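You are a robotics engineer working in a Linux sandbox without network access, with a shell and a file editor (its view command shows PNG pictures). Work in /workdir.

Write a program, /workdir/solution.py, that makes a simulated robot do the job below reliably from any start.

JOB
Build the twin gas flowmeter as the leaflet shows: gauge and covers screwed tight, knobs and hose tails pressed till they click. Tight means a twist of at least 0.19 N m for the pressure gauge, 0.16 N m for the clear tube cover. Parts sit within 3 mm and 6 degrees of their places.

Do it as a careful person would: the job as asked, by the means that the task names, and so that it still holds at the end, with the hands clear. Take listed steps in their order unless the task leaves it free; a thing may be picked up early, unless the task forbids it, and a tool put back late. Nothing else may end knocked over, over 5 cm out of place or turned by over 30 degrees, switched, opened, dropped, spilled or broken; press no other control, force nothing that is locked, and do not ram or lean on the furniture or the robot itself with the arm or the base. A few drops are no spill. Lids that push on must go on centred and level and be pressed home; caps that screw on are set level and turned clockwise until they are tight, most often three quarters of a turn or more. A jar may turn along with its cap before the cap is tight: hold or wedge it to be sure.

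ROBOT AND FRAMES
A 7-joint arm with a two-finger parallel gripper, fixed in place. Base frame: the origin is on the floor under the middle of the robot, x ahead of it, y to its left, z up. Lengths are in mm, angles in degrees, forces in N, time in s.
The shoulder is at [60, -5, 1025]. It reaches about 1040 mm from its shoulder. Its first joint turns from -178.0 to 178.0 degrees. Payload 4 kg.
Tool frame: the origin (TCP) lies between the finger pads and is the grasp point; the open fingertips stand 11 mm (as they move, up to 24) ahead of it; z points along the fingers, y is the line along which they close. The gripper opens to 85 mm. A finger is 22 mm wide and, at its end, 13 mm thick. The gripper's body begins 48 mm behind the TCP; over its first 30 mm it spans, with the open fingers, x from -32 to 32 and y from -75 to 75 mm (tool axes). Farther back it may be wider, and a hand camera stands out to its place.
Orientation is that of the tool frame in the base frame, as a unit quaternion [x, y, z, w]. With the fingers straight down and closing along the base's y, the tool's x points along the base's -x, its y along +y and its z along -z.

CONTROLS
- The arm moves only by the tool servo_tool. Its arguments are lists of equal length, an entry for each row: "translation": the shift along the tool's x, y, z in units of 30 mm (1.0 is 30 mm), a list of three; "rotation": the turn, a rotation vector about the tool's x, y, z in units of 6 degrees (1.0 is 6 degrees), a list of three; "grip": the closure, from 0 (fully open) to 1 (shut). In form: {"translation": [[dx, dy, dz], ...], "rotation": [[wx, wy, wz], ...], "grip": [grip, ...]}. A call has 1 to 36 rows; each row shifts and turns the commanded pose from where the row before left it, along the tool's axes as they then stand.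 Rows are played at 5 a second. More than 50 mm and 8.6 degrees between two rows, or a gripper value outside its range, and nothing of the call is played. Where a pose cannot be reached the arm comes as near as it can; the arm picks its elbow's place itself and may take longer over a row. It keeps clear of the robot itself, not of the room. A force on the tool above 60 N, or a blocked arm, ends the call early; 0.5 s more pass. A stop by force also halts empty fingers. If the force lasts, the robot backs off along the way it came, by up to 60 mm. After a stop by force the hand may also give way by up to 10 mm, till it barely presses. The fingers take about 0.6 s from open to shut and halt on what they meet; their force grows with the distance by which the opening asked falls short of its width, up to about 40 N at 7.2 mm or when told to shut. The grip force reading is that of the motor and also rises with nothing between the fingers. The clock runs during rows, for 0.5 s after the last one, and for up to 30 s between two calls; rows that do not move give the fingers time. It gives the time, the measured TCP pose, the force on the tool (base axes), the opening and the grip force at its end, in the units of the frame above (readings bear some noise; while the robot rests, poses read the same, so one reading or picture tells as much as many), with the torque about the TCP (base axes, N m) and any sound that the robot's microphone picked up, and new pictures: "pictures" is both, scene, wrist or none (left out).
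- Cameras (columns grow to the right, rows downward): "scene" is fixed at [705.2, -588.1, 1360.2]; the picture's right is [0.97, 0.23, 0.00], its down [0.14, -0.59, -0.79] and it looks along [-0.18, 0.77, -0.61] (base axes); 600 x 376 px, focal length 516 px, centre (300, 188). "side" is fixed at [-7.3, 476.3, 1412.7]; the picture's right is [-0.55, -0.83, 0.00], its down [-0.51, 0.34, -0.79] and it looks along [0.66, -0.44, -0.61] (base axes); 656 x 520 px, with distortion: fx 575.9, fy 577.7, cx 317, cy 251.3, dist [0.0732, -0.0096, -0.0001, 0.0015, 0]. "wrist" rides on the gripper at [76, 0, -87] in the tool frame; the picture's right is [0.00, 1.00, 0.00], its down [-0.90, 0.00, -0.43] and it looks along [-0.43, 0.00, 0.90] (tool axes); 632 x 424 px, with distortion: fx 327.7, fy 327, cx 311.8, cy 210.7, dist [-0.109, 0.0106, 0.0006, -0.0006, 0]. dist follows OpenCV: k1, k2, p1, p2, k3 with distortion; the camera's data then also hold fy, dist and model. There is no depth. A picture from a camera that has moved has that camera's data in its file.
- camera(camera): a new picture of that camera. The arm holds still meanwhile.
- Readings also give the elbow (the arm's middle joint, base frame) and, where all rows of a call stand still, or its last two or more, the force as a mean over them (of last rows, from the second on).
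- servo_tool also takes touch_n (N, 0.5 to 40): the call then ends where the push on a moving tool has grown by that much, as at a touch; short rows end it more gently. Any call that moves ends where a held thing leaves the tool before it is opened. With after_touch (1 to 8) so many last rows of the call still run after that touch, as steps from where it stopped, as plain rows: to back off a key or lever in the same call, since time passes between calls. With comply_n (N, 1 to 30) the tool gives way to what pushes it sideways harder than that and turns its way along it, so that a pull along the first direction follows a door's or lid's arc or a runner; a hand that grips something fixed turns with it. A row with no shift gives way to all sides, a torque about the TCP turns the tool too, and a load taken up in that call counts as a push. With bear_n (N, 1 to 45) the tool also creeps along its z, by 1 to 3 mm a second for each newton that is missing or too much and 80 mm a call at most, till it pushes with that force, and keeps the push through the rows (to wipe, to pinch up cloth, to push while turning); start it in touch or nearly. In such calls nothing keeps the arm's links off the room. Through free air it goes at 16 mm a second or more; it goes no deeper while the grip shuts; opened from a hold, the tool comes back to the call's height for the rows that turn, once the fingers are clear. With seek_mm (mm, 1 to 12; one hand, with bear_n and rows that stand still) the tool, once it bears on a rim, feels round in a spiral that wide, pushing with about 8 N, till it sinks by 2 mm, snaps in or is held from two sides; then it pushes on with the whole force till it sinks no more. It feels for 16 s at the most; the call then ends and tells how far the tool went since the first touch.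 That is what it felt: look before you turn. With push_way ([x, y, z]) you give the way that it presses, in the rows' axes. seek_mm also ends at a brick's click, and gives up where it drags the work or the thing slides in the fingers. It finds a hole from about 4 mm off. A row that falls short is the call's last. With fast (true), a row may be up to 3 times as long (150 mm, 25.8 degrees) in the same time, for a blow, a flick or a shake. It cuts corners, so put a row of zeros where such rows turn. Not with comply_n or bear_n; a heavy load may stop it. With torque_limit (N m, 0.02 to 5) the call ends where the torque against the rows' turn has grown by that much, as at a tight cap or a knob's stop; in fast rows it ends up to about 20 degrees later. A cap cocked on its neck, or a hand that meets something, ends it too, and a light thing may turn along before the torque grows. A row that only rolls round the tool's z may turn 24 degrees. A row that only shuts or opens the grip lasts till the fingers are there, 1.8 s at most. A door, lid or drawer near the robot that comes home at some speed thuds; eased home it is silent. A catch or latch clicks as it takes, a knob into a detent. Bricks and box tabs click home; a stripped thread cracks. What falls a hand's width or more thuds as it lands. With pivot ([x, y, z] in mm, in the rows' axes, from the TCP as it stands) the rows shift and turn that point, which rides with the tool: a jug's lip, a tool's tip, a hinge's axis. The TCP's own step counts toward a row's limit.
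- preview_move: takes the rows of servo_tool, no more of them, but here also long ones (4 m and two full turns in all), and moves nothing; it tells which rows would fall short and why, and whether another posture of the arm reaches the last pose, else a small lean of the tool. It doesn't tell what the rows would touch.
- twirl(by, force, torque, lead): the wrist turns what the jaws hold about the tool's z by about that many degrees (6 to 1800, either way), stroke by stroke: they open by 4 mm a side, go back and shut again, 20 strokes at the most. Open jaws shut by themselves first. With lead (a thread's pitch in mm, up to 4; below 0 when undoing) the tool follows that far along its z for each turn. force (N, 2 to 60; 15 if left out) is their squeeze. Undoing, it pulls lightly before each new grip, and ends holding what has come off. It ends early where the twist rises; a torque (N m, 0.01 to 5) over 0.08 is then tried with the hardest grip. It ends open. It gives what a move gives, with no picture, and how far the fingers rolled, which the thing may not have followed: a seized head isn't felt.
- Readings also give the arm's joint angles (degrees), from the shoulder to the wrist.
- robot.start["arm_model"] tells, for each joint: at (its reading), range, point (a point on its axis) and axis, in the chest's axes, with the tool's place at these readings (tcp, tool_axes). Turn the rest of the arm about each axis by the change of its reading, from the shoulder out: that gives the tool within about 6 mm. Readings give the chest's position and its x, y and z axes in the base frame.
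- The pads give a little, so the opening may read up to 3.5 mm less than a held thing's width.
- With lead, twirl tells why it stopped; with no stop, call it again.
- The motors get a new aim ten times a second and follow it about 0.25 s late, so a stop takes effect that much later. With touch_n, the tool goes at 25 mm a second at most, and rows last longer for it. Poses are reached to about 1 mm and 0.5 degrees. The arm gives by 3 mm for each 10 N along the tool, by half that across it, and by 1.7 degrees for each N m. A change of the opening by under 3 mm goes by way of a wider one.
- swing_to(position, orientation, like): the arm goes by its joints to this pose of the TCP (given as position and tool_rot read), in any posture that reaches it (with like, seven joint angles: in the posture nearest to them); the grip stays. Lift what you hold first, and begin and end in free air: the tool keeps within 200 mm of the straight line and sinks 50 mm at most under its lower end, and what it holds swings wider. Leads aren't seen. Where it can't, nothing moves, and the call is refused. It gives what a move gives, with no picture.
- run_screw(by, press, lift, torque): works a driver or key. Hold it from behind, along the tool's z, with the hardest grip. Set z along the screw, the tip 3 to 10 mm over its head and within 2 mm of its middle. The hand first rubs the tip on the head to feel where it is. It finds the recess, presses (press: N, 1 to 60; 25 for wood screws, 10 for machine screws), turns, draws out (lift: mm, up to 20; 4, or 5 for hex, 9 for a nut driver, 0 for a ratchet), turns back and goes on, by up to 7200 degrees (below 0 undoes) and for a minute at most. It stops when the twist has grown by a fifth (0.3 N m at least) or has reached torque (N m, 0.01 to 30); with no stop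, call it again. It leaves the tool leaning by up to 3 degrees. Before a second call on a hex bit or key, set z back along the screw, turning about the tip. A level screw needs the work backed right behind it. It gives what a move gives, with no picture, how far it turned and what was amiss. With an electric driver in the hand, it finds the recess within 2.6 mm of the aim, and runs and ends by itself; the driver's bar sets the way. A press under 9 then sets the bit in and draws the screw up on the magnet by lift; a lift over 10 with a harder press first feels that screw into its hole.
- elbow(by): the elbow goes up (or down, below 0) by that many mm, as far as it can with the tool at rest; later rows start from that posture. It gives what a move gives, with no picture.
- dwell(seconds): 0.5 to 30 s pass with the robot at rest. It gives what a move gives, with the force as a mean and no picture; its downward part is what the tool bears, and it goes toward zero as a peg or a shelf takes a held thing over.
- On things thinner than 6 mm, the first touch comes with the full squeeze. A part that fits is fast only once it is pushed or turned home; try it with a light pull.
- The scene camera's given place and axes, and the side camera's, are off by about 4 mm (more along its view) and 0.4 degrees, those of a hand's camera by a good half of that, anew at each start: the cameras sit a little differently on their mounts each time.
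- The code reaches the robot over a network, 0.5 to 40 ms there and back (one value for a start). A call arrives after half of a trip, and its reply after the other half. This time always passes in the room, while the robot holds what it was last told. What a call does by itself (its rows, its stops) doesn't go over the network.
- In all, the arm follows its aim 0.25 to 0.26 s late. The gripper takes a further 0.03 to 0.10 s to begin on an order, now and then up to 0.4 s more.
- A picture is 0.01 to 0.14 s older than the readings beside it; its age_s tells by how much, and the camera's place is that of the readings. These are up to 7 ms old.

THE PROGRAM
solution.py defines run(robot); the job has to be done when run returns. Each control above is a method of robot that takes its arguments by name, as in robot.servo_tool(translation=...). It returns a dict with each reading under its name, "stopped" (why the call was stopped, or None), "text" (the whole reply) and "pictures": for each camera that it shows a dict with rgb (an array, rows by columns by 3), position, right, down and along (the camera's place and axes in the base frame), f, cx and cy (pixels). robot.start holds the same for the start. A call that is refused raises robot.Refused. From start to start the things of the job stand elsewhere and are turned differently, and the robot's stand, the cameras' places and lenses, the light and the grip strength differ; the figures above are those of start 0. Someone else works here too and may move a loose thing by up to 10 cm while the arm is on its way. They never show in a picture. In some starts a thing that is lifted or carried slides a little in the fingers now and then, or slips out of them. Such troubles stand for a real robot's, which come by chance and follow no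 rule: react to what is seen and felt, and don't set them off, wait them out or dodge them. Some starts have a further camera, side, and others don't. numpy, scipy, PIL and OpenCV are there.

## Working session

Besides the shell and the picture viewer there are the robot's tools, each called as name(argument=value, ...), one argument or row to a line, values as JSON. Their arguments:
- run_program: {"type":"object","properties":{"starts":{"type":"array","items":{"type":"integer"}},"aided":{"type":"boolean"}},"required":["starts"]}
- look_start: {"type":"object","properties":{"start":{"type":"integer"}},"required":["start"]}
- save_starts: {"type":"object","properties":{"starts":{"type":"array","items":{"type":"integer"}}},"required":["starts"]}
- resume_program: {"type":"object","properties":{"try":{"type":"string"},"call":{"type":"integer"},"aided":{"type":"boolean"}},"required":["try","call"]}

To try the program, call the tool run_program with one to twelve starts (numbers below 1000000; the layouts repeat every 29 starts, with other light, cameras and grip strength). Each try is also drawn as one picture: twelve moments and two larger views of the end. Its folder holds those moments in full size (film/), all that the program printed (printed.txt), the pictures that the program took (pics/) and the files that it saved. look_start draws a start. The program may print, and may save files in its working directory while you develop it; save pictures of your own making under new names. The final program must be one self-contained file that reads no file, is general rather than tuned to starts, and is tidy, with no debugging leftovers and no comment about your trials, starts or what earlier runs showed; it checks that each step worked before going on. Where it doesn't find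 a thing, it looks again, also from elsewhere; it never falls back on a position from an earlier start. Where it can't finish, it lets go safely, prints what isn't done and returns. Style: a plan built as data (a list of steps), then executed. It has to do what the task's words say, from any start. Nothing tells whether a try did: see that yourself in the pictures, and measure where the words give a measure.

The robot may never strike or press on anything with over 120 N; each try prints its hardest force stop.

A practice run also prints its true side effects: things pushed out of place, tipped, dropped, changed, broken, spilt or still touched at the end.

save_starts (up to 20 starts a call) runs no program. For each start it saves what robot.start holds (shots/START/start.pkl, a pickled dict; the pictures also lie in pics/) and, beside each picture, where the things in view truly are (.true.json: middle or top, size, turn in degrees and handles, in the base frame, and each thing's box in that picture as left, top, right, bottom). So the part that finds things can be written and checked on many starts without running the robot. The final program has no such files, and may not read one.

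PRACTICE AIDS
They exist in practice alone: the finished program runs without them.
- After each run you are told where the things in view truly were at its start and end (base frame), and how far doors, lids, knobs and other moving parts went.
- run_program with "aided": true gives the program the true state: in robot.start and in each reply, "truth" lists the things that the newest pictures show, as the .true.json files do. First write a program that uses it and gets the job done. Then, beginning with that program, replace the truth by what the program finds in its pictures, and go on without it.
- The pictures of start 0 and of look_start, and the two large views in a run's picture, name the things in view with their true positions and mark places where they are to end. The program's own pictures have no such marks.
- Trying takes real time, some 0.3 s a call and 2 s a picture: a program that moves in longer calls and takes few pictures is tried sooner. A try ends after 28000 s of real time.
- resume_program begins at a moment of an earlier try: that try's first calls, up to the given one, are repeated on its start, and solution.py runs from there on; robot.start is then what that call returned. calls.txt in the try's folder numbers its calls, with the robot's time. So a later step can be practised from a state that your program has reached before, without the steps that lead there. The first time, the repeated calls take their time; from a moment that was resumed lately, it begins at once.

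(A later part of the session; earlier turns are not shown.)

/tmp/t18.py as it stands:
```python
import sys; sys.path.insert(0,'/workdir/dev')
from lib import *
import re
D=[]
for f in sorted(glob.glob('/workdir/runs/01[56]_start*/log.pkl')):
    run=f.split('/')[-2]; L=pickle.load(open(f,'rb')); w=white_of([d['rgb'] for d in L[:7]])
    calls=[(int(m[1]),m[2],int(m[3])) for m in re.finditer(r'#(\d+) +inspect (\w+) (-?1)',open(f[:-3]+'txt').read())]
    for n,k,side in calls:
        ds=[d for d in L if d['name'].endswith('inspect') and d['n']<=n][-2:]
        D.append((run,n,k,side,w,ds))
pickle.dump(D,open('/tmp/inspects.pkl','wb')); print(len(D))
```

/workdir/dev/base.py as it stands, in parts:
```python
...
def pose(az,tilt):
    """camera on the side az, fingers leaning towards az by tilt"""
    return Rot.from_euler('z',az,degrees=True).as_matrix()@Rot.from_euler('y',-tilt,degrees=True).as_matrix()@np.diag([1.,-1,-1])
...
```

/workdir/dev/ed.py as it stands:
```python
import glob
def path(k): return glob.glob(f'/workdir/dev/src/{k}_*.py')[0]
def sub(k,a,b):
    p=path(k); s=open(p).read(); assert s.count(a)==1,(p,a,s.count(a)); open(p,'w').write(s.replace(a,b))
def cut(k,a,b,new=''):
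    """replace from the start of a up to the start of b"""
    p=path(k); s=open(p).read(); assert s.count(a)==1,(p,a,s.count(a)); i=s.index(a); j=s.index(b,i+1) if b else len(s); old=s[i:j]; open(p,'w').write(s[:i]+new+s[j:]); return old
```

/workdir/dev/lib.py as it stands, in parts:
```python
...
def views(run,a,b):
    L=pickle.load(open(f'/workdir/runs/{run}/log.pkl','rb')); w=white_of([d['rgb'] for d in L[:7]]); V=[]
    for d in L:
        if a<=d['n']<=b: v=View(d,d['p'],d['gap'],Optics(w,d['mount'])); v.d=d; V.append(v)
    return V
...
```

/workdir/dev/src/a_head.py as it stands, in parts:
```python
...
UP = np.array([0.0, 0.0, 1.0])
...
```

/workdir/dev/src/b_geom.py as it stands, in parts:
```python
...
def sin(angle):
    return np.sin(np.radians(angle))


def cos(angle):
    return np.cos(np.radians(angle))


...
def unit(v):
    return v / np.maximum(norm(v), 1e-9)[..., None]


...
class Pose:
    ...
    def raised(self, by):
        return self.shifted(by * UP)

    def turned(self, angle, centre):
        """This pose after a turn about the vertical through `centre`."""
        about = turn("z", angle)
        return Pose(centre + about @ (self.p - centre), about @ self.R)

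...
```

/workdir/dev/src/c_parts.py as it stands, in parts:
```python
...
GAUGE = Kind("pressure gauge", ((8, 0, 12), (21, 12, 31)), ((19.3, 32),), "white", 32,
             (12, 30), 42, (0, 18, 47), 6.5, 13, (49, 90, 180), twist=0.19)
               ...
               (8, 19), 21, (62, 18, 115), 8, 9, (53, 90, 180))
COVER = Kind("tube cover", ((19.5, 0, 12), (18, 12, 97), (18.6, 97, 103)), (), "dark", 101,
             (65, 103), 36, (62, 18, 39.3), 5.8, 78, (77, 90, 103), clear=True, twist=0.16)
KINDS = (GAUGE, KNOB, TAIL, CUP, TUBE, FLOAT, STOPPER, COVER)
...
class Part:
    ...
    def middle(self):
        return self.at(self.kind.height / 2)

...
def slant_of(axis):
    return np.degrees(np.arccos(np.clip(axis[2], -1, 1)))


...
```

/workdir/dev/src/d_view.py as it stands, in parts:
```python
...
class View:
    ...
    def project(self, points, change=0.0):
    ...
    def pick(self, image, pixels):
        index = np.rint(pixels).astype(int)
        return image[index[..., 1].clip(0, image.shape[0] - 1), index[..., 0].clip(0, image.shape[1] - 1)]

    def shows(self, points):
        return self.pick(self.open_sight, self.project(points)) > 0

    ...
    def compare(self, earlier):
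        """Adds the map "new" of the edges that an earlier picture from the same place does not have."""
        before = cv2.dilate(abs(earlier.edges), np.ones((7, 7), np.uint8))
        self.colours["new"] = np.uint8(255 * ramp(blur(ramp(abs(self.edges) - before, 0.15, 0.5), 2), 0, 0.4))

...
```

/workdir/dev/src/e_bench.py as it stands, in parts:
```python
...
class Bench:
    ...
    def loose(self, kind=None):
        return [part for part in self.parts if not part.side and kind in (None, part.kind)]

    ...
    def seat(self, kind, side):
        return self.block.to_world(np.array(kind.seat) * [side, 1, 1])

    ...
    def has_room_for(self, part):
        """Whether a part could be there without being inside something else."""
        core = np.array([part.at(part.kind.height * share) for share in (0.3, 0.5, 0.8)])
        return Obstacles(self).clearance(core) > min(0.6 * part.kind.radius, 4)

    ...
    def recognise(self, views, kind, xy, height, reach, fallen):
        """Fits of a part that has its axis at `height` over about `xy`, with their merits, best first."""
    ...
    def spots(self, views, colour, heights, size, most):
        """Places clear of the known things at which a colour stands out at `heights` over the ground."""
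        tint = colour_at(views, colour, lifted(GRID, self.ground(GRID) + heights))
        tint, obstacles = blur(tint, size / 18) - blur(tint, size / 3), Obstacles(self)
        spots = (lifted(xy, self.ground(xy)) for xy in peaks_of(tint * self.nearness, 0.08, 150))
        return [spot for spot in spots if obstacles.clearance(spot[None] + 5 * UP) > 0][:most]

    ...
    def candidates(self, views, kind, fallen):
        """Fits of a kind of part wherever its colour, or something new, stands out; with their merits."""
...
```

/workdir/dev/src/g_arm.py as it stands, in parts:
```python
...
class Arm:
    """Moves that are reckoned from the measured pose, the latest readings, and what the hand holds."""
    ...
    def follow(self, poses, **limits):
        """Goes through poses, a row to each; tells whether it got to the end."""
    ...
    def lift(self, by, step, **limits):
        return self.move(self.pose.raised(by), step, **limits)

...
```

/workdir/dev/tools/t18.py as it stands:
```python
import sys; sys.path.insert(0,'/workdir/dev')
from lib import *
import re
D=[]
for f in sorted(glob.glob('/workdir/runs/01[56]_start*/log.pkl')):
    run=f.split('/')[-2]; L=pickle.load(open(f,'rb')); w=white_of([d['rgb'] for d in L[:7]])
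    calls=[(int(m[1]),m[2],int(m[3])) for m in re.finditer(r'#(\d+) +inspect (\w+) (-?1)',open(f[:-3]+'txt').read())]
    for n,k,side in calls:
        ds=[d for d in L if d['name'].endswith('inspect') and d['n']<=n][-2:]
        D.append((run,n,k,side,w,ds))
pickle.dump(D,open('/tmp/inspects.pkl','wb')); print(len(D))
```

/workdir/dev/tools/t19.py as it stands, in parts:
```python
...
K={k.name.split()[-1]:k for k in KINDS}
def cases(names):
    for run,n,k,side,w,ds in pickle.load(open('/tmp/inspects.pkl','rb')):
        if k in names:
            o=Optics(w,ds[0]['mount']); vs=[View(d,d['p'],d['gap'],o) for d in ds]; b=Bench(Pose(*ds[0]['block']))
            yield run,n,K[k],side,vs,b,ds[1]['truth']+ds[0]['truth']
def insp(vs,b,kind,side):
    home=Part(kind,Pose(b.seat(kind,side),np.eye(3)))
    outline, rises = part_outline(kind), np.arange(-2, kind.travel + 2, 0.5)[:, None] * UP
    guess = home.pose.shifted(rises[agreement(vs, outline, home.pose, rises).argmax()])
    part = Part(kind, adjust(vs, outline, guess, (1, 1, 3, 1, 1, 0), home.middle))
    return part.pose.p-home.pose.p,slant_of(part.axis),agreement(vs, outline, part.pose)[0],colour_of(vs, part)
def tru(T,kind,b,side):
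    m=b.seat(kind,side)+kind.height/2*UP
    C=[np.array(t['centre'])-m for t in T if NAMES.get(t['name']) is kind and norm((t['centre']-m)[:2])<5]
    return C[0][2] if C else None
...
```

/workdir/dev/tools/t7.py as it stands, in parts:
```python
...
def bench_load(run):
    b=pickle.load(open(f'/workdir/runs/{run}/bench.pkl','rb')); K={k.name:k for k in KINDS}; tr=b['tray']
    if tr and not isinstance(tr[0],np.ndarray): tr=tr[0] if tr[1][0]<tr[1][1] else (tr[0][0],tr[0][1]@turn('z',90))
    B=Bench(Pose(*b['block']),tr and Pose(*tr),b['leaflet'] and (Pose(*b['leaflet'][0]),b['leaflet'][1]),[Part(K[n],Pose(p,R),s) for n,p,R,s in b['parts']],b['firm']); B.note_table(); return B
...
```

View /workdir/v/a.png

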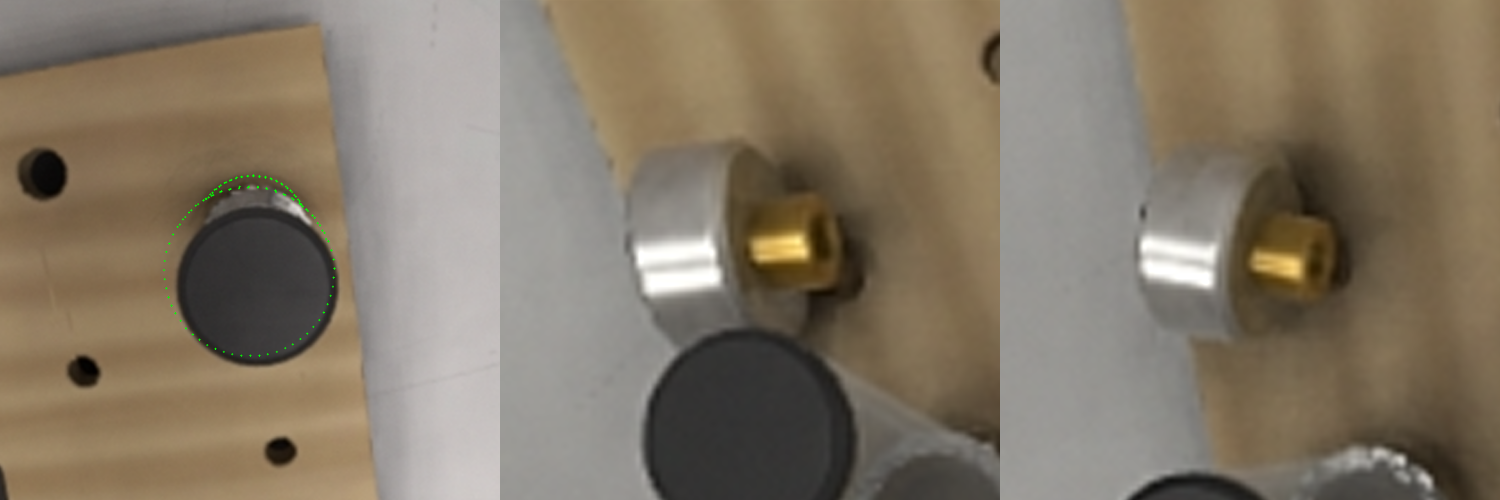

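```bash
cd /tmp; sed -i 's/01\[56\]_start/018_start/' t18.py; python t18.py; cat > t22.py <<'E'
from t19 import *
import scipy.ndimage as nd
ims=[]
for name in ('cover','stopper','tube','cup','knob','gauge','tail'):
    k=K[name]; R=np.arange(2,k.radius+3,.25); Z=np.arange(-2,k.height+4,.5); M=np.zeros((len(Z),len(R))); N=0
    an=np.linspace(0,360,36,endpoint=False); out=np.c_[cos(an),sin(an),0*an]; tan=np.cross(UP,out)
    for run,n,kk,side,vs,b,T in cases([name]):
        if tru(T,k,b,side) is None or abs(tru(T,k,b,side))>1 or run.endswith(('59','69')): continue
        d,*_=insp(vs,b,k,side); c=b.seat(k,side)+d*[1,1,0]
        for v in vs:
            P=c+R[None,:,None,None]*out+Z[:,None,None,None]*UP; u=v.project(P); al=v.project(P+.1*tan)-u; nn=unit(al)[...,::-1]*[1,-1]
            e=v.pick(v.edges,u)*(nn@[1,-1j])**2; M+=np.maximum(3*e.real-2*abs(e),0).mean(-1); N+=1
    M/=N; pk=np.argwhere((M==nd.maximum_filter(M,(7,5)))&(M>.2)); pk=sorted(pk,key=lambda i:-M[tuple(i)])[:9]
    print(name,k.body,k.rings,'\n   ',*['(r%.2f z%.1f %.2f)'%(R[j],Z[i],M[i,j]) for i,j in pk],flush=True)
E
python t22.py
cat > t23.py <<'E'
from t7 import *
b=bench_load('018_start78'); b.parts.remove(b.loose(GAUGE)[0]); V=views('018_start78',0,100); first=V[:10]; new=[v for v in V if v.d['name'].endswith('take_stock')]
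for v,e in zip(new,first): v.compare(e)
c=np.array([360.,255,781])
for col in ('new','brass'): print(col,[s.round() for s in b.spots(new,col,21,55,3)])
near=[v for v in new if v.shows(c)]; print(len(near),[(p.middle.round(),round(slant_of(p.axis)),round(m,2)) for p,m in b.recognise(near,GAUGE,c[:2]+3,15.5,14,True)])
print([(p.middle.round(),round(m,2),b.has_room_for(p)) for p,m in b.candidates(new,GAUGE,True)])
E
python t23.py
```

```text
187
cover ((19.5, 0, 12), (18, 12, 97), (18.6, 97, 103)) () 
    (r18.25 z100.0 0.84) (r16.00 z103.0 0.69) (r19.50 z13.0 0.66) (r14.50 z13.5 0.61) (r4.50 z39.5 0.58) (r8.50 z18.0 0.52) (r11.25 z16.0 0.46) (r17.75 z7.0 0.45) (r11.75 z8.0 0.44)
stopper ((5.4, 0, 8), (10.4, 8, 19.6)) () 
    (r10.50 z18.0 0.69) (r8.75 z20.0 0.49) (r10.50 z8.5 0.37) (r13.25 z14.0 0.27)
tube ((8, 0, 18), (8, 18, 80)) ((8, 73),) 
    (r8.00 z78.5 0.58) (r2.50 z20.0 0.55) (r8.00 z76.0 0.53) (r8.25 z13.5 0.52) (r10.75 z4.0 0.51) (r10.50 z11.0 0.42) (r6.25 z22.5 0.27) (r5.50 z59.0 0.26) (r3.75 z59.0 0.25)
cup ((11.4, 0, 19),) ((8.3, 19),) 
    (r8.25 z17.5 0.84) (r11.25 z19.0 0.76) (r12.50 z11.0 0.54) (r14.25 z-1.5 0.47) (r14.25 z14.5 0.46) (r8.25 z4.5 0.37) (r4.50 z9.0 0.30) (r2.25 z11.5 0.26) (r5.75 z1.5 0.25)
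knob ((10.6, 0, 18),) () 
    (r10.75 z17.0 0.57) (r10.75 z0.0 0.37)
gauge ((8, 0, 12), (21, 12, 31)) ((19.3, 32),) 
    (r21.00 z30.0 0.69) (r2.00 z32.0 0.43) (r21.25 z14.5 0.32)
tail ((5, 0, 12), (7.8, 12, 22), (4.4, 22, 41)) ((2.4, 41),) 
    (r2.75 z41.0 0.76) (r9.50 z7.5 0.49) (r7.00 z10.5 0.39) (r9.00 z-2.0 0.37) (r7.50 z22.0 0.36) (r4.75 z22.5 0.24) (r4.50 z34.5 0.24) (r10.75 z16.0 0.21)
new [array([346., 228., 740.]), array([331., 261., 760.])]
brass [array([367., 258., 760.])]
3 [(array([360., 255., 781.]), 86, np.float64(0.3)), (array([357., 253., 776.]), 0, np.float64(0.16)), (array([351., 254., 778.]), 50, np.float64(0.1)), (array([355., 254., 776.]), 180, np.float64(0.06))]
[(array([360., 222., 758.]), np.float64(0.09), np.False_), (array([317., 272., 758.]), np.float64(0.12), np.False_)]
```

```bash
cd /workdir/dev; ./lg 018_start58 'set_on|bring (cover|gauge)'; python - <<'E'
from ed import *
sub('c','((19.5, 0, 12), (18, 12, 97), (18.6, 97, 103)), (), "dark", 101,\n             (65','((19.5, 0, 12.5), (18, 12.5, 97), (18.2, 97, 100.3), (16, 100.3, 103)), (), "dark", 101,\n             (65')
sub('c','((5.4, 0, 8), (10.4, 8, 19.6))','((5.4, 0, 8), (10.5, 8, 18.2), (8.8, 18.2, 19.7))')
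E
cat > /tmp/ex.py <<'E'
def run(robot):
    arm=Arm(robot); arm.opening=0; c=np.array(_C); 
    def pull(tag):
        z=arm.pose.p[2]; r=arm.lift(6,2,touch_n=4); print(tag,'free' if r else 'fast','%.1f'%(arm.pose.p[2]-z),arm.force,end=' | ')
        r=arm.lift(-9,2,touch_n=3); print('down %.1f'%(arm.pose.p[2]-z))
    pull(0); t=0
    for a in (10,15,20,30,30):
        arm.lift(-1.5,2); arm.follow([arm.pose.turned(-x,c).raised(-1.5*x/360) for x in np.linspace(0,a,6)[1:]]); t+=a; pull(t)
E

```

```text
 135 #80 bring gauge 1 => T(P[399. 174. 795.] az27 t0 > P[685. -56. 822.] az-5 t0 w42+13 [-150 150]) (4s)
 140 #85 set_on [685.04 -56.49 793.5]
 842 #530 bring cover -1 => T(P[621. 213. 862.] az21 t10 > P[732. -14. 882.] az-1 t10 w36+13 [-120 120]) (2s)
 856 #538 set_on [729.84 -13.62 785.1]
 1038 #613 bring cover 1 => T(P[495. 223. 861.] az27 t0 > P[640. -99. 880.] az-10 t0 w36+13 [-150 150]) (2s)
 1051 #621 set_on [640.25 -99.36 785.1]
```

```bash
cd /workdir; ls; ls dev dev/src dev/tools; wc -l dev/src/*; cat dev/build.sh; cat /tmp/ex.py
```

```text
dev
pics
runs
shots
solution.py
start0
v
dev:
__pycache__
ba.py
base.py
base2.py
build.sh
cam.py
col.py
collect1.py
drop_hook.py
ed.py
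hook.py
lg
lib.py
mont.py
src
src_v1
tools
truth.py

dev/src:
a_head.py
b_geom.py
c_parts.py
d_view.py
e_bench.py
f_plan.py
g_arm.py
h_eye.py
i_job.py

dev/tools:
fall.py
t13.py
t14.py
t18.py
t19.py
t4.py
t7.py
   23 dev/src/a_head.py
  172 dev/src/b_geom.py
  138 dev/src/c_parts.py
  309 dev/src/d_view.py
  329 dev/src/e_bench.py
  282 dev/src/f_plan.py
  108 dev/src/g_arm.py
  156 dev/src/h_eye.py
  304 dev/src/i_job.py
 1821 total
#!/bin/bash
cd /workdir/dev; cat src/*.py > ../solution.py; [ "$1" = final ] || cat hook.py >> ../solution.py; [ -n "$2" ] && echo "$2" >> ../solution.py; python -m py_compile ../solution.py; rm -rf ../__pycache__
def run(robot):
    arm=Arm(robot); arm.opening=0; c=np.array(_C); 
    def pull(tag):
        z=arm.pose.p[2]; r=arm.lift(6,2,touch_n=4); print(tag,'free' if r else 'fast','%.1f'%(arm.pose.p[2]-z),arm.force,end=' | ')
        r=arm.lift(-9,2,touch_n=3); print('down %.1f'%(arm.pose.p[2]-z))
    pull(0); t=0
    for a in (10,15,20,30,30):
        arm.lift(-1.5,2); arm.follow([arm.pose.turned(-x,c).raised(-1.5*x/360) for x in np.linspace(0,a,6)[1:]]); t+=a; pull(t)
```

```bash
cd /workdir/dev/src; cat a_head.py b_geom.py c_parts.py
```

```text
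"""Builds the twin gas flowmeter from its loose parts, by hand camera and touch.

Lengths are in mm, angles in degrees, forces in N and torques in N m.
"""
from collections import Counter
from contextlib import suppress
from dataclasses import dataclass, field
from functools import cached_property, lru_cache
from itertools import combinations, product

import cv2
import numpy as np
from scipy import ndimage
from scipy.optimize import least_squares
from scipy.spatial.transform import Rotation

UP = np.array([0.0, 0.0, 1.0])


class Setback(Exception):
    """Something did not work out; the step may be tried again."""


# ---------------------------------------------------------------- geometry

def sin(angle):
    return np.sin(np.radians(angle))


def cos(angle):
    return np.cos(np.radians(angle))


def norm(v):
    return np.linalg.norm(v, axis=-1)


def unit(v):
    return v / np.maximum(norm(v), 1e-9)[..., None]


def bearing(v):
    return np.degrees(np.arctan2(v[..., 1], v[..., 0]))


def heading(azimuth, elevation=0.0):
    return np.array([cos(azimuth) * cos(elevation), sin(azimuth) * cos(elevation), sin(elevation)])


def turn(axes, *angles):
    return Rotation.from_euler(axes, angles if len(angles) > 1 else angles[0], degrees=True).as_matrix()


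def spin(vector):
    return Rotation.from_rotvec(vector, degrees=True).as_matrix()


def spin_of(matrix):
    return Rotation.from_matrix(matrix).as_rotvec(degrees=True)


def wrapped(angle):
    return (angle + 180) % 360 - 180


def attitude(azimuth, tilt):
    """Tool axes with the camera on the side `azimuth` and the fingers leaning that way by `tilt`."""
    return turn("ZY", azimuth, -tilt) @ np.diag([1.0, -1.0, -1.0])


def azimuth_of(R):
    return bearing(R[:, 1]) + 90


def tool_up(tilt):
    """The room's up direction in the frame of a tool that leans by `tilt`."""
    return np.array([sin(tilt), 0.0, -cos(tilt)])


def lean_of(axis):
    """The tool's tilt at which an axis in its frame points straight up."""
    return np.degrees(np.arctan2(axis[0], -axis[2]))


@dataclass(frozen=True, eq=False)
class Pose:
    p: np.ndarray
    R: np.ndarray

    def shifted(self, by):
        return Pose(self.p + by, self.R)

    def raised(self, by):
        return self.shifted(by * UP)

    def turned(self, angle, centre):
        """This pose after a turn about the vertical through `centre`."""
        about = turn("z", angle)
        return Pose(centre + about @ (self.p - centre), about @ self.R)

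    def to_world(self, points):
        return np.asarray(points) @ self.R.T + self.p

    def to_local(self, points):
        return (np.asarray(points) - self.p) @ self.R


# ---------------------------------------------------------------- the robot's build

SHOULDER = np.array([60.0, 0.0, 1025.0])
UPPER_ARM, FOREARM, HAND_LENGTH = 420.8, 314.4, 309.5
REACH = 722.0
FULL_GAP = 85.0
PAD_HALF_WIDTH, PAD_LENGTH = 11.0, 37.0
CAMERA_AT = np.array([76.0, 0.0, -87.0])
CAMERA_AXES = np.array([[0.0, 1.0, 0.0], [-0.9022, 0.0, -0.4312], [-0.4312, 0.0, 0.9022]]).T
FLANGE = np.diag([-1.0, -1.0, 1.0])


def wrist_of(pose):
    return pose.p - HAND_LENGTH * pose.R[:, 2] - SHOULDER


def joints_for(pose):
    """Joint angles for a pose, with the elbow straight up."""
    wrist = wrist_of(pose)
    bend = (wrist @ wrist - UPPER_ARM ** 2 - FOREARM ** 2) / (2 * UPPER_ARM * FOREARM)
    q4 = np.degrees(np.arccos(np.clip(bend, -1, 1)))
    q2 = np.degrees(np.arctan2(norm(wrist[:2]), wrist[2])
                    - np.arctan2(FOREARM * sin(q4), UPPER_ARM + FOREARM * cos(q4)))
    q1 = bearing(wrist)
    m = turn("ZY", q1, q2 + q4).T @ pose.R @ FLANGE
    q5, q6, q7 = np.degrees([-np.arctan2(m[1, 2], m[0, 2]), np.arccos(np.clip(m[2, 2], -1, 1)),
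                             -np.arctan2(m[2, 1], -m[2, 0])])
    return np.array([q1, q2, 0.0, q4, q5, q6, q7])


def pose_for(q):
    forearm = turn("ZY", q[0], q[1] + q[3])
    R = forearm @ turn("ZYZ", -q[4], q[5], -q[6]) @ FLANGE
    upper = turn("ZY", q[0], q[1])[:, 2]
    return Pose(SHOULDER + UPPER_ARM * upper + FOREARM * forearm[:, 2] + HAND_LENGTH * R[:, 2], R)


def ease(pose):
    """Roughly how many degrees a pose is from the arm's limits and its straight wrist."""
    q = joints_for(pose)
    return min((REACH - norm(wrist_of(pose))) / 2, 138 - q[3], 140 - abs(q[4]), q[5] - 16, 110 - q[5],
               160 - abs(q[6]))


def within_reach(pose):
    """The pose, drawn in towards the shoulder if the arm is too short for it."""
    wrist = wrist_of(pose)
    excess = norm(wrist[:2]) - np.sqrt(max((REACH + 3) ** 2 - wrist[2] ** 2, 0.0))
    return pose.shifted(-max(excess, 0.0) * heading(bearing(wrist)))


def aloft(pose):
    """The pose, raised above everything on the table."""
    return within_reach(pose.raised(max(0.0, TABLE + 330 - pose.p[2])))


def fingertip(gap):
    """How far the fingertips stand ahead of the TCP."""
    return np.sqrt(57.0 ** 2 - (gap / 2 - 6.3) ** 2) - 33.0


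def box_surface(low, high, spacing):
    lines = [np.linspace(a, b, int(np.ceil((b - a) / spacing)) + 1) for a, b in zip(low, high)]
    grid = np.stack(np.meshgrid(*lines), -1).reshape(-1, 3)
    return grid[(np.isclose(grid, low) | np.isclose(grid, high)).any(1)]


def finger_boxes(gap):
    """Corners of the boxes round one finger and its links, on the +y side."""
    tip, inner = fingertip(gap), gap / 2
    joint = np.array([0, inner + 25.6, tip - 50])
    knuckle = np.array([0, 55 + gap / 10, -63 - gap / 3.6])
    link = [joint + (knuckle - joint) * share for share in (0.2, 0.45, 0.7, 0.95)]
    return [((-PAD_HALF_WIDTH, inner, tip - 38), (PAD_HALF_WIDTH, inner + 13, tip)),
            ((-20, inner, tip - 62), (20, inner + 31, tip - 38))] + [(at - (15, 9, 9), at + (15, 9, 9)) for at in link]


@lru_cache(None)
def hand_points(*gaps):
    """Points on the hand's surface in the tool frame, with the fingers at each of these gaps."""
    finger = np.vstack([box_surface(*box, step) for gap in gaps
                        for box, step in zip(finger_boxes(gap), (4, 9, 15, 15, 15, 15))])
    body = [((-35, -50, -78), (35, 50, -46)), ((-46, -54, -310), (46, 54, -78)),
            ((-61, -26, -125), (-35, 26, -68)), ((35, -32, -125), (103, 32, -72)),
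            ((35, -50, -175), (86, 50, -112))]
    return np.vstack([finger, finger * [1, -1, 1]] + [box_surface(*box, 18) for box in body])


# ---------------------------------------------------------------- the kit

TABLE = 740.0
TRAY_HALVES, TRAY_HEIGHT = (130.0, 135.0), 20.0


@dataclass(frozen=True, eq=False)
class Kind:
    """A round part; heights count from its foot along its axis."""
    name: str
    body: tuple             # cylinders: radius, from, to
    rings: tuple            # further circles that show: radius, height
    colour: str
    mark: float             # height at which that colour shows best
    band: tuple             # the stretch that the pads may hold
    width: float            # gap of the fingers on it
    seat: tuple             # where its foot ends up, in the block's frame (mirrored in x for the twin)
    travel: float           # how far it slides or screws from first contact to its seat
    pad_floor: float        # the pads stay above this height, clear of the seat
    slants: tuple           # angles from upright at which it may lie when it has fallen
    clear: bool = False
    hollow: tuple = ()      # radius and height of an opening that tells its ends apart
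    sunk: float = 0.0       # how deep it stands in its hole in the tray
    twist: float = 0.0      # torque that counts as tight
    clicks: bool = False

    @property
    def height(self):
        return self.body[-1][2]

    @property
    def radius(self):
        return max(r for r, _, _ in self.body)

    @property
    def bulk(self):
        """Its stoutest cylinder."""
        return max(self.body, key=lambda cylinder: cylinder[0] ** 2 * (cylinder[2] - cylinder[1]))

    @property
    def count(self):
        return 2 if self.seat[0] else 1


GAUGE = Kind("pressure gauge", ((8, 0, 12), (21, 12, 31)), ((19.3, 32),), "white", 32,
             (12, 30), 42, (0, 18, 47), 6.5, 13, (49, 90, 180), twist=0.19)
KNOB = Kind("valve knob", ((10.6, 0, 18),), (), "green", 15,
            (0, 18), 22, (25, -27, 45), 11, 3, (90, 180), hollow=(3.5, 0), clicks=True)
TAIL = Kind("hose tail", ((5, 0, 12), (7.8, 12, 22), (4.4, 22, 41)), ((2.4, 41),), "brass", 20,
            (23, 40), 10, (70, -27, 41), 10, 23, (90,), clicks=True)
CUP = Kind("seal cup", ((11.4, 0, 19),), ((8.3, 19),), "red", 15,
           (0, 19), 23, (62, 18, 39), 9, 10, (90, 180), hollow=(8.3, 19))
TUBE = Kind("scale tube", ((8, 0, 18), (8, 18, 80)), ((8, 73),), "cyan", 50,
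            (45, 80), 16, (62, 18, 43), 14.5, 56, (75, 90), clear=True, sunk=16)
FLOAT = Kind("float", ((4.9, 0, 17.8),), (), "red", 12,
             (0, 18), 10, (62, 18, 63), 60, 7.5, (90,))
STOPPER = Kind("stopper", ((5.4, 0, 8), (10.5, 8, 18.2), (8.8, 18.2, 19.7)), (), "white", 19,
               (8, 19), 21, (62, 18, 115), 8, 9, (53, 90, 180))
COVER = Kind("tube cover", ((19.5, 0, 12.5), (18, 12.5, 97), (18.2, 97, 100.3), (16, 100.3, 103)), (), "dark", 101,
             (65, 103), 36, (62, 18, 39.3), 5.8, 78, (77, 90, 103), clear=True, twist=0.16)
KINDS = (GAUGE, KNOB, TAIL, CUP, TUBE, FLOAT, STOPPER, COVER)

# The block, in its own frame on the table: slabs (half length, half width, top) and posts (x, y, radius, top).
BLOCK_SLABS = ((110.2, 60.1, 11.2), (90.0, 44.9, 37.8))
BLOCK_POSTS = ((0, 18, 9, 54), (0, 58, 12, 34)) + tuple(
    (side * x, y, r, top) for side in (1, -1)
    for x, y, r, top in ((62, 18, 15, 48), (70, -27, 9, 51), (25, -27, 8.5, 45), (25, -27, 3, 56)))
# Its circles: x, y, radius, height, and +1 for an outer rim or -1 for a hole.
BLOCK_RINGS = tuple((side * x, y, r, z, way) for side in (1, -1) for x, y, r, z, way in (
    (62, 18, 14.2, 48.7, 1), (62, 18, 1.8, 39, -1), (70, -27, 8.7, 51.1, 1), (70, -27, 5.2, 51.1, -1)))


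@dataclass(eq=False)
class Part:
    kind: Kind
    pose: Pose              # origin at the foot, z along the axis
    side: int = 0           # the side of the block on which it is fitted; 0 while it is loose

    @property
    def axis(self):
        return self.pose.R[:, 2]

    @property
    def middle(self):
        return self.at(self.kind.height / 2)

    @property
    def upright(self):
        return self.axis[2] > 0.9

    @property
    def level(self):
        """Whether its axis is nearer to level than to upright or upside down."""
        return abs(self.axis[2]) <= 0.9

    @property
    def bottom(self):
        return self.pose.p[2] - lift_of(self.kind, self.axis)

    def at(self, height):
        return self.pose.p + height * self.axis

    def flipped(self):
        return Part(self.kind, Pose(self.at(self.kind.height), frame_along(-self.axis)))

    def carried(self, hand):
        """This part, posed in the tool frame, as it is in the room."""
        return Part(self.kind, Pose(hand.to_world(self.pose.p), hand.R @ self.pose.R))

    def gripped(self, hand):
        """This part in the tool frame, once the fingers have centred and squared it."""
        axis = hand.R.T @ self.axis
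        axis = unit(axis * ([0, 1, 0] if abs(axis[1]) > 0.7 else [1, 0, 1]))
        middle = hand.to_local(self.middle) * [1, 0, 1]
        return Part(self.kind, Pose(middle - self.kind.height / 2 * axis, frame_along(axis)))

    def surface(self):
        return self.pose.to_world(np.vstack([circle(r, z * UP, 6)[0] for r, low, high in self.kind.body
                                             for z in np.linspace(low, high, 5)]))


def slant_of(axis):
    return np.degrees(np.arccos(np.clip(axis[2], -1, 1)))


def frame_along(axis):
    return turn("ZY", bearing(axis), slant_of(axis))


def lift_of(kind, axis):
    """How high the middle of a part's foot is above the part's lowest point."""
    return max(r * norm(axis[:2]) - z * axis[2] for r, low, high in kind.body for z in (low, high))


def resting(kind, axis, xy, ground, height):
    """Pose of a part that rests on the ground with its axis at `height` over `xy`."""
    return Pose(np.array([*(xy - height * axis[:2]), ground + lift_of(kind, axis)]), frame_along(axis))
```

```bash
cd /workdir/dev/src; cat i_job.py
```

```text
# ---------------------------------------------------------------- the work

PITCH = 1.5
ATTEMPTS = 5            # at any one step
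TURNINGS = (((0,), False), ((90, -90), False), ((0, 90, -90, 180), True))       # slants to reach; snug grips too
FEELING = [radius * heading(azimuth) for radius, step in ((0, 360), (1.2, 60), (2.4, 45), (0, 360))
           for azimuth in range(0, 360, step)]


class Job:
    """The handling of the parts."""

    def __init__(self, robot):
        self.arm, self.bench = Arm(robot), Bench()
        self.lookout = Lookout(self.arm, self.bench)

    def has_done(self, step):
        return bool(self.bench.fitted(step.kind, step.side) if step.kind else self.bench.firm)

    def survey(self, *_):
        self.lookout.survey()

    # -- taking and putting down

    def take(self, part, plan):
        """Looks at a part, plans with `plan` how to move it, and closes the fingers on it; None if there is no way."""
        arm, kind, transfer = self.arm, part.kind, plan()
        if transfer:
            self.lookout.sight(part, transfer.pick.R)
            transfer = plan()
        if not transfer:
            return None
        arm.travel(transfer.pick.raised(35), Obstacles(self.bench), transfer.opening)
        self.bench.parts.remove(part)
        arm.glide(np.zeros(3), transfer.pick.p, (15, 6, 2, 0), 5)
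        if arm.pose.p[2] > transfer.pick.p[2] + 2.5:
            raise Setback(f"the fingers met something beside the {kind.name}")
        arm.set_fingers(0)
        if not -4.5 < arm.gap - transfer.width < 3:
            arm.set_fingers(transfer.opening)
            raise Setback(f"the fingers did not close on the {kind.name}")
        arm.held, arm.width = part.gripped(arm.pose), transfer.width
        return transfer

    def carry(self, goal):
        self.arm.lift(8 + SLIDE + self.arm.held.kind.sunk, 6)
        self.arm.travel(goal, Obstacles(self.bench))

    def let_go(self, play=RELEASE_PLAY):
        """Opens the fingers and takes them off the part; gives the part as it was left."""
        arm = self.arm
        part, arm.held = arm.held.carried(arm.pose), None
        arm.set_fingers(arm.width + play)
        arm.lift(30, 8)
        return part

    def put_down(self, place):
        self.carry(place.raised(12 + SLIDE))
        self.arm.glide(np.zeros(3), place.p, (5, -6), 2)
        return self.let_go(WIDE_PLAY)

    def nudge(self, part, start, end, shift):
        """Slides a part along with the shut fingers; gives it as it is then expected to be."""
        arm = self.arm
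        arm.travel(start.raised(35), Obstacles(self.bench), 1.0)
        self.bench.parts.remove(part)
        if arm.glide(np.zeros(3), start.p, (15, 6, 2, 0), 4):
            arm.move(end, 3, touch_n=2.5)
        arm.move(arm.pose.shifted(-4 * unit(shift)), 4)
        arm.lift(30, 8)
        return Part(part.kind, part.pose.shifted(shift))

    def find_again(self, part):
        found = self.lookout.study(part)
        if not found:
            raise Setback(f"the {part.kind.name} did not stay where it was put")
        self.bench.parts.append(found)
        return found

    def turn_over(self, part, make_room=True):
        """Brings a part a step nearer to standing upright in the open."""
        bench = self.bench
        for slants, snug in TURNINGS:
            transfer = self.take(part, lambda: plan_turning(bench, part, slants, snug))
            if transfer:
                return self.find_again(self.put_down(transfer.place))
        others = [other for other in bench.loose() if other is not part and norm(other.middle - part.middle) < 130]
        others = sorted(others, key=lambda other: norm((other.middle - part.middle)[:2]) - other.kind.height / 2)[:3]
        if make_room and others and plan_turning(bench, part, *TURNINGS[-1], without=others):
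            self.turn_over(others[0], make_room=False)
            return part
        push = plan_nudge(bench, part)
        if not push:
            raise Setback(f"the {part.kind.name} cannot be reached")
        return self.find_again(self.nudge(part, *push))

    def bring(self, kind, side):
        """Takes a loose part of a kind, standing it up first if need be, and holds it over or on its seat."""
        bench = self.bench
        part = max(bench.loose(kind), key=lambda p: p.upright * 500 + norm(p.pose.p - bench.seat(kind, -side))
                   - norm(p.pose.p - bench.seat(kind, side)))
        for _ in range(7):
            transfer = self.take(part, lambda: plan_fitting(bench, part, side)) if part.upright else None
            if transfer:
                if not bench.is_at_seat(part, side):
                    self.carry(self.presenting(bench.seat(kind, side) + approach_height(kind) * UP, transfer.place))
                return transfer
            part = self.turn_over(part)
        raise Setback(f"the {kind.name} cannot be brought to the block")

    def presenting(self, foot, like):
        """The pose, turned like another, that has the held part upright with its foot at `foot`."""
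        held = self.arm.held
        return holding(foot, azimuth_of(like.R), lean_of(held.axis), held.pose.p)

    # -- fitting

    def lower(self, mouth, rim, touch):
        """Brings the held part's foot down to just over the height `rim`; False if it meets something."""
        arm = self.arm
        heights = np.r_[np.arange(arm.foot[2] - rim - 25, 14, -25), 9, 6, 3.5, 1.5]
        return arm.glide(arm.held.pose.p, lifted(mouth[:2], rim), heights[heights < arm.foot[2] - rim], touch)

    def press(self, level, force):
        """Pushes the held part's foot down towards a height, with about this force at the most."""
        return self.arm.lift(level - self.arm.foot[2], 2, touch_n=force)

    def enter(self, mouth, depth, forces):
        """Pushes the held part into its seat by up to `depth`, feeling round if it lands on the rim."""
        arm, kind, rim = self.arm, self.arm.held.kind, mouth[2]
        arm.clicked = False
        for offset in FEELING:
            if self.lower(mouth + offset, rim, forces[0]):
                self.press(mouth[2] - depth, forces[0])
            for force in forces[1:]:
                self.press(mouth[2] - depth, force)
            if kind.clicks and not arm.clicked and arm.foot[2] < rim - 4.5:
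                self.press(mouth[2] - depth, 1.5 * forces[-1])
            if arm.clicked if kind.clicks else arm.foot[2] < rim - 3:
                return
            rim = max(rim, arm.foot[2])
            if not arm.lift(min(depth, 13), 2, touch_n=5):
                self.press(mouth[2] - depth, forces[-1])
                return
        raise Setback(f"the {kind.name} does not go in")

    def confirm(self, kind, side, run_down=False):
        """Lets go, looks whether the part sits in its place, and notes it as fitted.

        A part that has been `run_down` its whole thread is known to be at the right height.
        """
        self.let_go()
        seat, part = self.bench.seat(kind, side), self.lookout.inspect(kind, side)
        if not (part and norm((part.pose.p - seat)[:2]) <= 3 and slant_of(part.axis) <= 6
                and (run_down or part.pose.p[2] <= seat[2] + 2.5)):
            raise Setback(f"the {kind.name} does not sit in its place")
        self.bench.parts.append(Part(kind, Pose(seat, np.eye(3)), side))

    def push_in(self, kind, side):
        """Presses a part into or onto its seat."""
        self.bring(kind, side)
        self.enter(self.bench.mouth(kind, side), kind.travel + 10, (4, 11))
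        self.confirm(kind, side)

    def drop_in(self, kind, side):
        """Sets a float into the mouth of its tube and lets it slide down."""
        self.bring(kind, side)
        self.enter(self.bench.mouth(kind, side), kind.pad_floor - 1.5, (2.5,))
        self.confirm(kind, side)

    def screw_on(self, kind, side):
        """Sets a part on its thread and turns it clockwise, stroke by stroke, until it is tight."""
        arm, mouth = self.arm, self.bench.mouth(kind, side)
        transfer = self.bring(kind, side)
        self.set_on(mouth)
        (low, high), rim = transfer.sweep, min(arm.foot[2], mouth[2])
        start, left = self.presenting(lifted(mouth[:2], rim), transfer.place), kind.travel + rim - mouth[2]

        def angle():
            return wrapped(azimuth_of(arm.pose.R) - azimuth_of(start.R) - (low + high) / 2) + (low + high) / 2

        turned = 0.0
        while turned < 360 * (kind.travel / PITCH + 3):
            began = angle()
            tight = self.stroke(mouth, began - low)
            turned += began - angle()
            if tight:
                return self.confirm(kind, side, PITCH * turned / 360 > kind.travel - 2)
            arm.set_fingers(kind.width + RELEASE_PLAY + 2)
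            level = start.raised(-min(PITCH * turned / 360, left))
            back = [level.turned(a, mouth) for a in np.linspace(angle(), high, 2 + int((high - angle()) / 7.5))]
            arm.follow(back)
            arm.move(back[-1])
            arm.set_fingers(0)
        raise Setback(f"the {kind.name} does not get tight")

    def set_on(self, mouth):
        """Lowers the held part on to its thread, giving way to what it rubs against or lands on."""
        arm, kind, aim = self.arm, self.arm.held.kind, mouth
        for offset in FEELING:
            if self.lower(aim, mouth[2], 3) and self.press(mouth[2] - kind.travel - 3, 3):
                raise Setback(f"the {kind.name} meets no thread")
            if arm.foot[2] < mouth[2] + SLIDE + 2:
                return
            push = arm.force * [1, 1, 0]
            way = 1.5 * unit(push) * (norm(push) > 2.5)
            aim = arm.foot + way if way.any() else mouth + offset
            if not arm.move(arm.pose.shifted(way + 5 * UP), 2, touch_n=10):
                return
        raise Setback(f"the {kind.name} does not reach its thread")

    def stroke(self, centre, span):
        """Turns the held part clockwise by up to `span`, bearing on it lightly; tells whether it is tight."""
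        arm = self.arm
        arm.lift(-1.5, 2)
        swept = np.linspace(0, span, 2 + int(abs(span) / 7))[1:]
        free = arm.follow([arm.pose.turned(-a, centre).raised(-PITCH * a / 360) for a in swept], torque_limit=0.12)
        return not free and self.tighten(centre)

    def tighten(self, centre):
        """Creeps on clockwise; tells whether the torque has stayed well above what counts as tight."""
        arm, twist, firm = self.arm, self.arm.held.kind.twist, 0
        for _ in range(16):
            arm.move(arm.pose.turned(-1.5, centre), rest=2)
            torque = arm.torque[2] + np.cross(arm.pose.p - centre, arm.force)[2] / 1000
            firm = firm + 1 if torque > twist + 0.08 else 0
            if firm >= 3 or torque > 2.6 * twist:
                return True
        return False

    # -- after a setback

    def empty_hand(self):
        """Puts down what the hand holds, or leaves it where it is fast, and lifts the hand clear."""
        arm = self.arm
        if arm.held and not arm.lift(15, 3, touch_n=5):
            self.let_go()
        if arm.held:
            tilts = sorted((wrapped(lean_of(arm.held.axis) - slant) for slant in (0, 90, -90, 180)),
                           key=lambda tilt: abs(tilt - lean_of(arm.pose.R[2])))
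            obstacles = Obstacles(self.bench)
            spots = self.bench.free_spots(arm.held.carried(arm.pose), obstacles)
            place = plan_set_down(arm.held, arm.width, tilts[0], spots, obstacles)[1]
            if not place:
                raise Setback(f"there is no room to put the {arm.held.kind.name} down")
            self.put_down(place)
        arm.rise()

    def recover(self, plan):
        """Gets back to knowing where everything is; a part that has ended up on its seat is taken on from there."""
        bench = self.bench
        self.empty_hand()
        if not bench.firm:
            return
        views = self.lookout.take_stock()
        step = next(step for step in plan if not self.has_done(step))
        part = step.kind in bench.missing() and self.lookout.inspect(step.kind, step.side)
        if part:
            bench.parts.append(Part(part.kind, Pose(part.pose.p, np.eye(3)), step.side if part.kind is FLOAT else 0))
        for side in (-1, 1):
            self.lookout.check_column(side)
        self.lookout.find_missing(views)


@dataclass(frozen=True)
class Step:
    words: str
    action: callable
    kind: Kind = None
    side: int = 1


PLAN = [Step("find the block and the parts", Job.survey),
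        Step("screw the pressure gauge tight", Job.screw_on, GAUGE)] + [
    Step(words.format(which), action, kind, side)
    for words, action, kind in (("press the {} valve knob till it clicks", Job.push_in, KNOB),
                                ("press the {} hose tail till it clicks", Job.push_in, TAIL),
                                ("seat the {} seal cup", Job.push_in, CUP),
                                ("stand the {} scale tube in its cup", Job.push_in, TUBE),
                                ("drop the {} float into its tube", Job.drop_in, FLOAT),
                                ("put the stopper on the {} tube", Job.push_in, STOPPER),
                                ("screw the {} tube cover tight", Job.screw_on, COVER))
    for which, side in (("left", -1), ("right", 1))]


def run(robot):
    job, setbacks, upset = Job(robot), Counter(), False
    while (due := [step for step in PLAN if not job.has_done(step)]) and setbacks[due[0]] < ATTEMPTS:
        step = due[0]
        try:
            if upset:
                job.recover(PLAN)
            else:
                step.action(job, step.kind, step.side)
            upset = False
        except (Setback, robot.Refused) as setback:
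            print(f"{step.words}: {setback}")
            setbacks[step] += 1
            upset = True
    for _ in range(2):
        with suppress(Setback, robot.Refused):
            job.empty_hand()
            break
    print("Not done: " + "; ".join(step.words for step in due) if due else "The flowmeter is built.")
```

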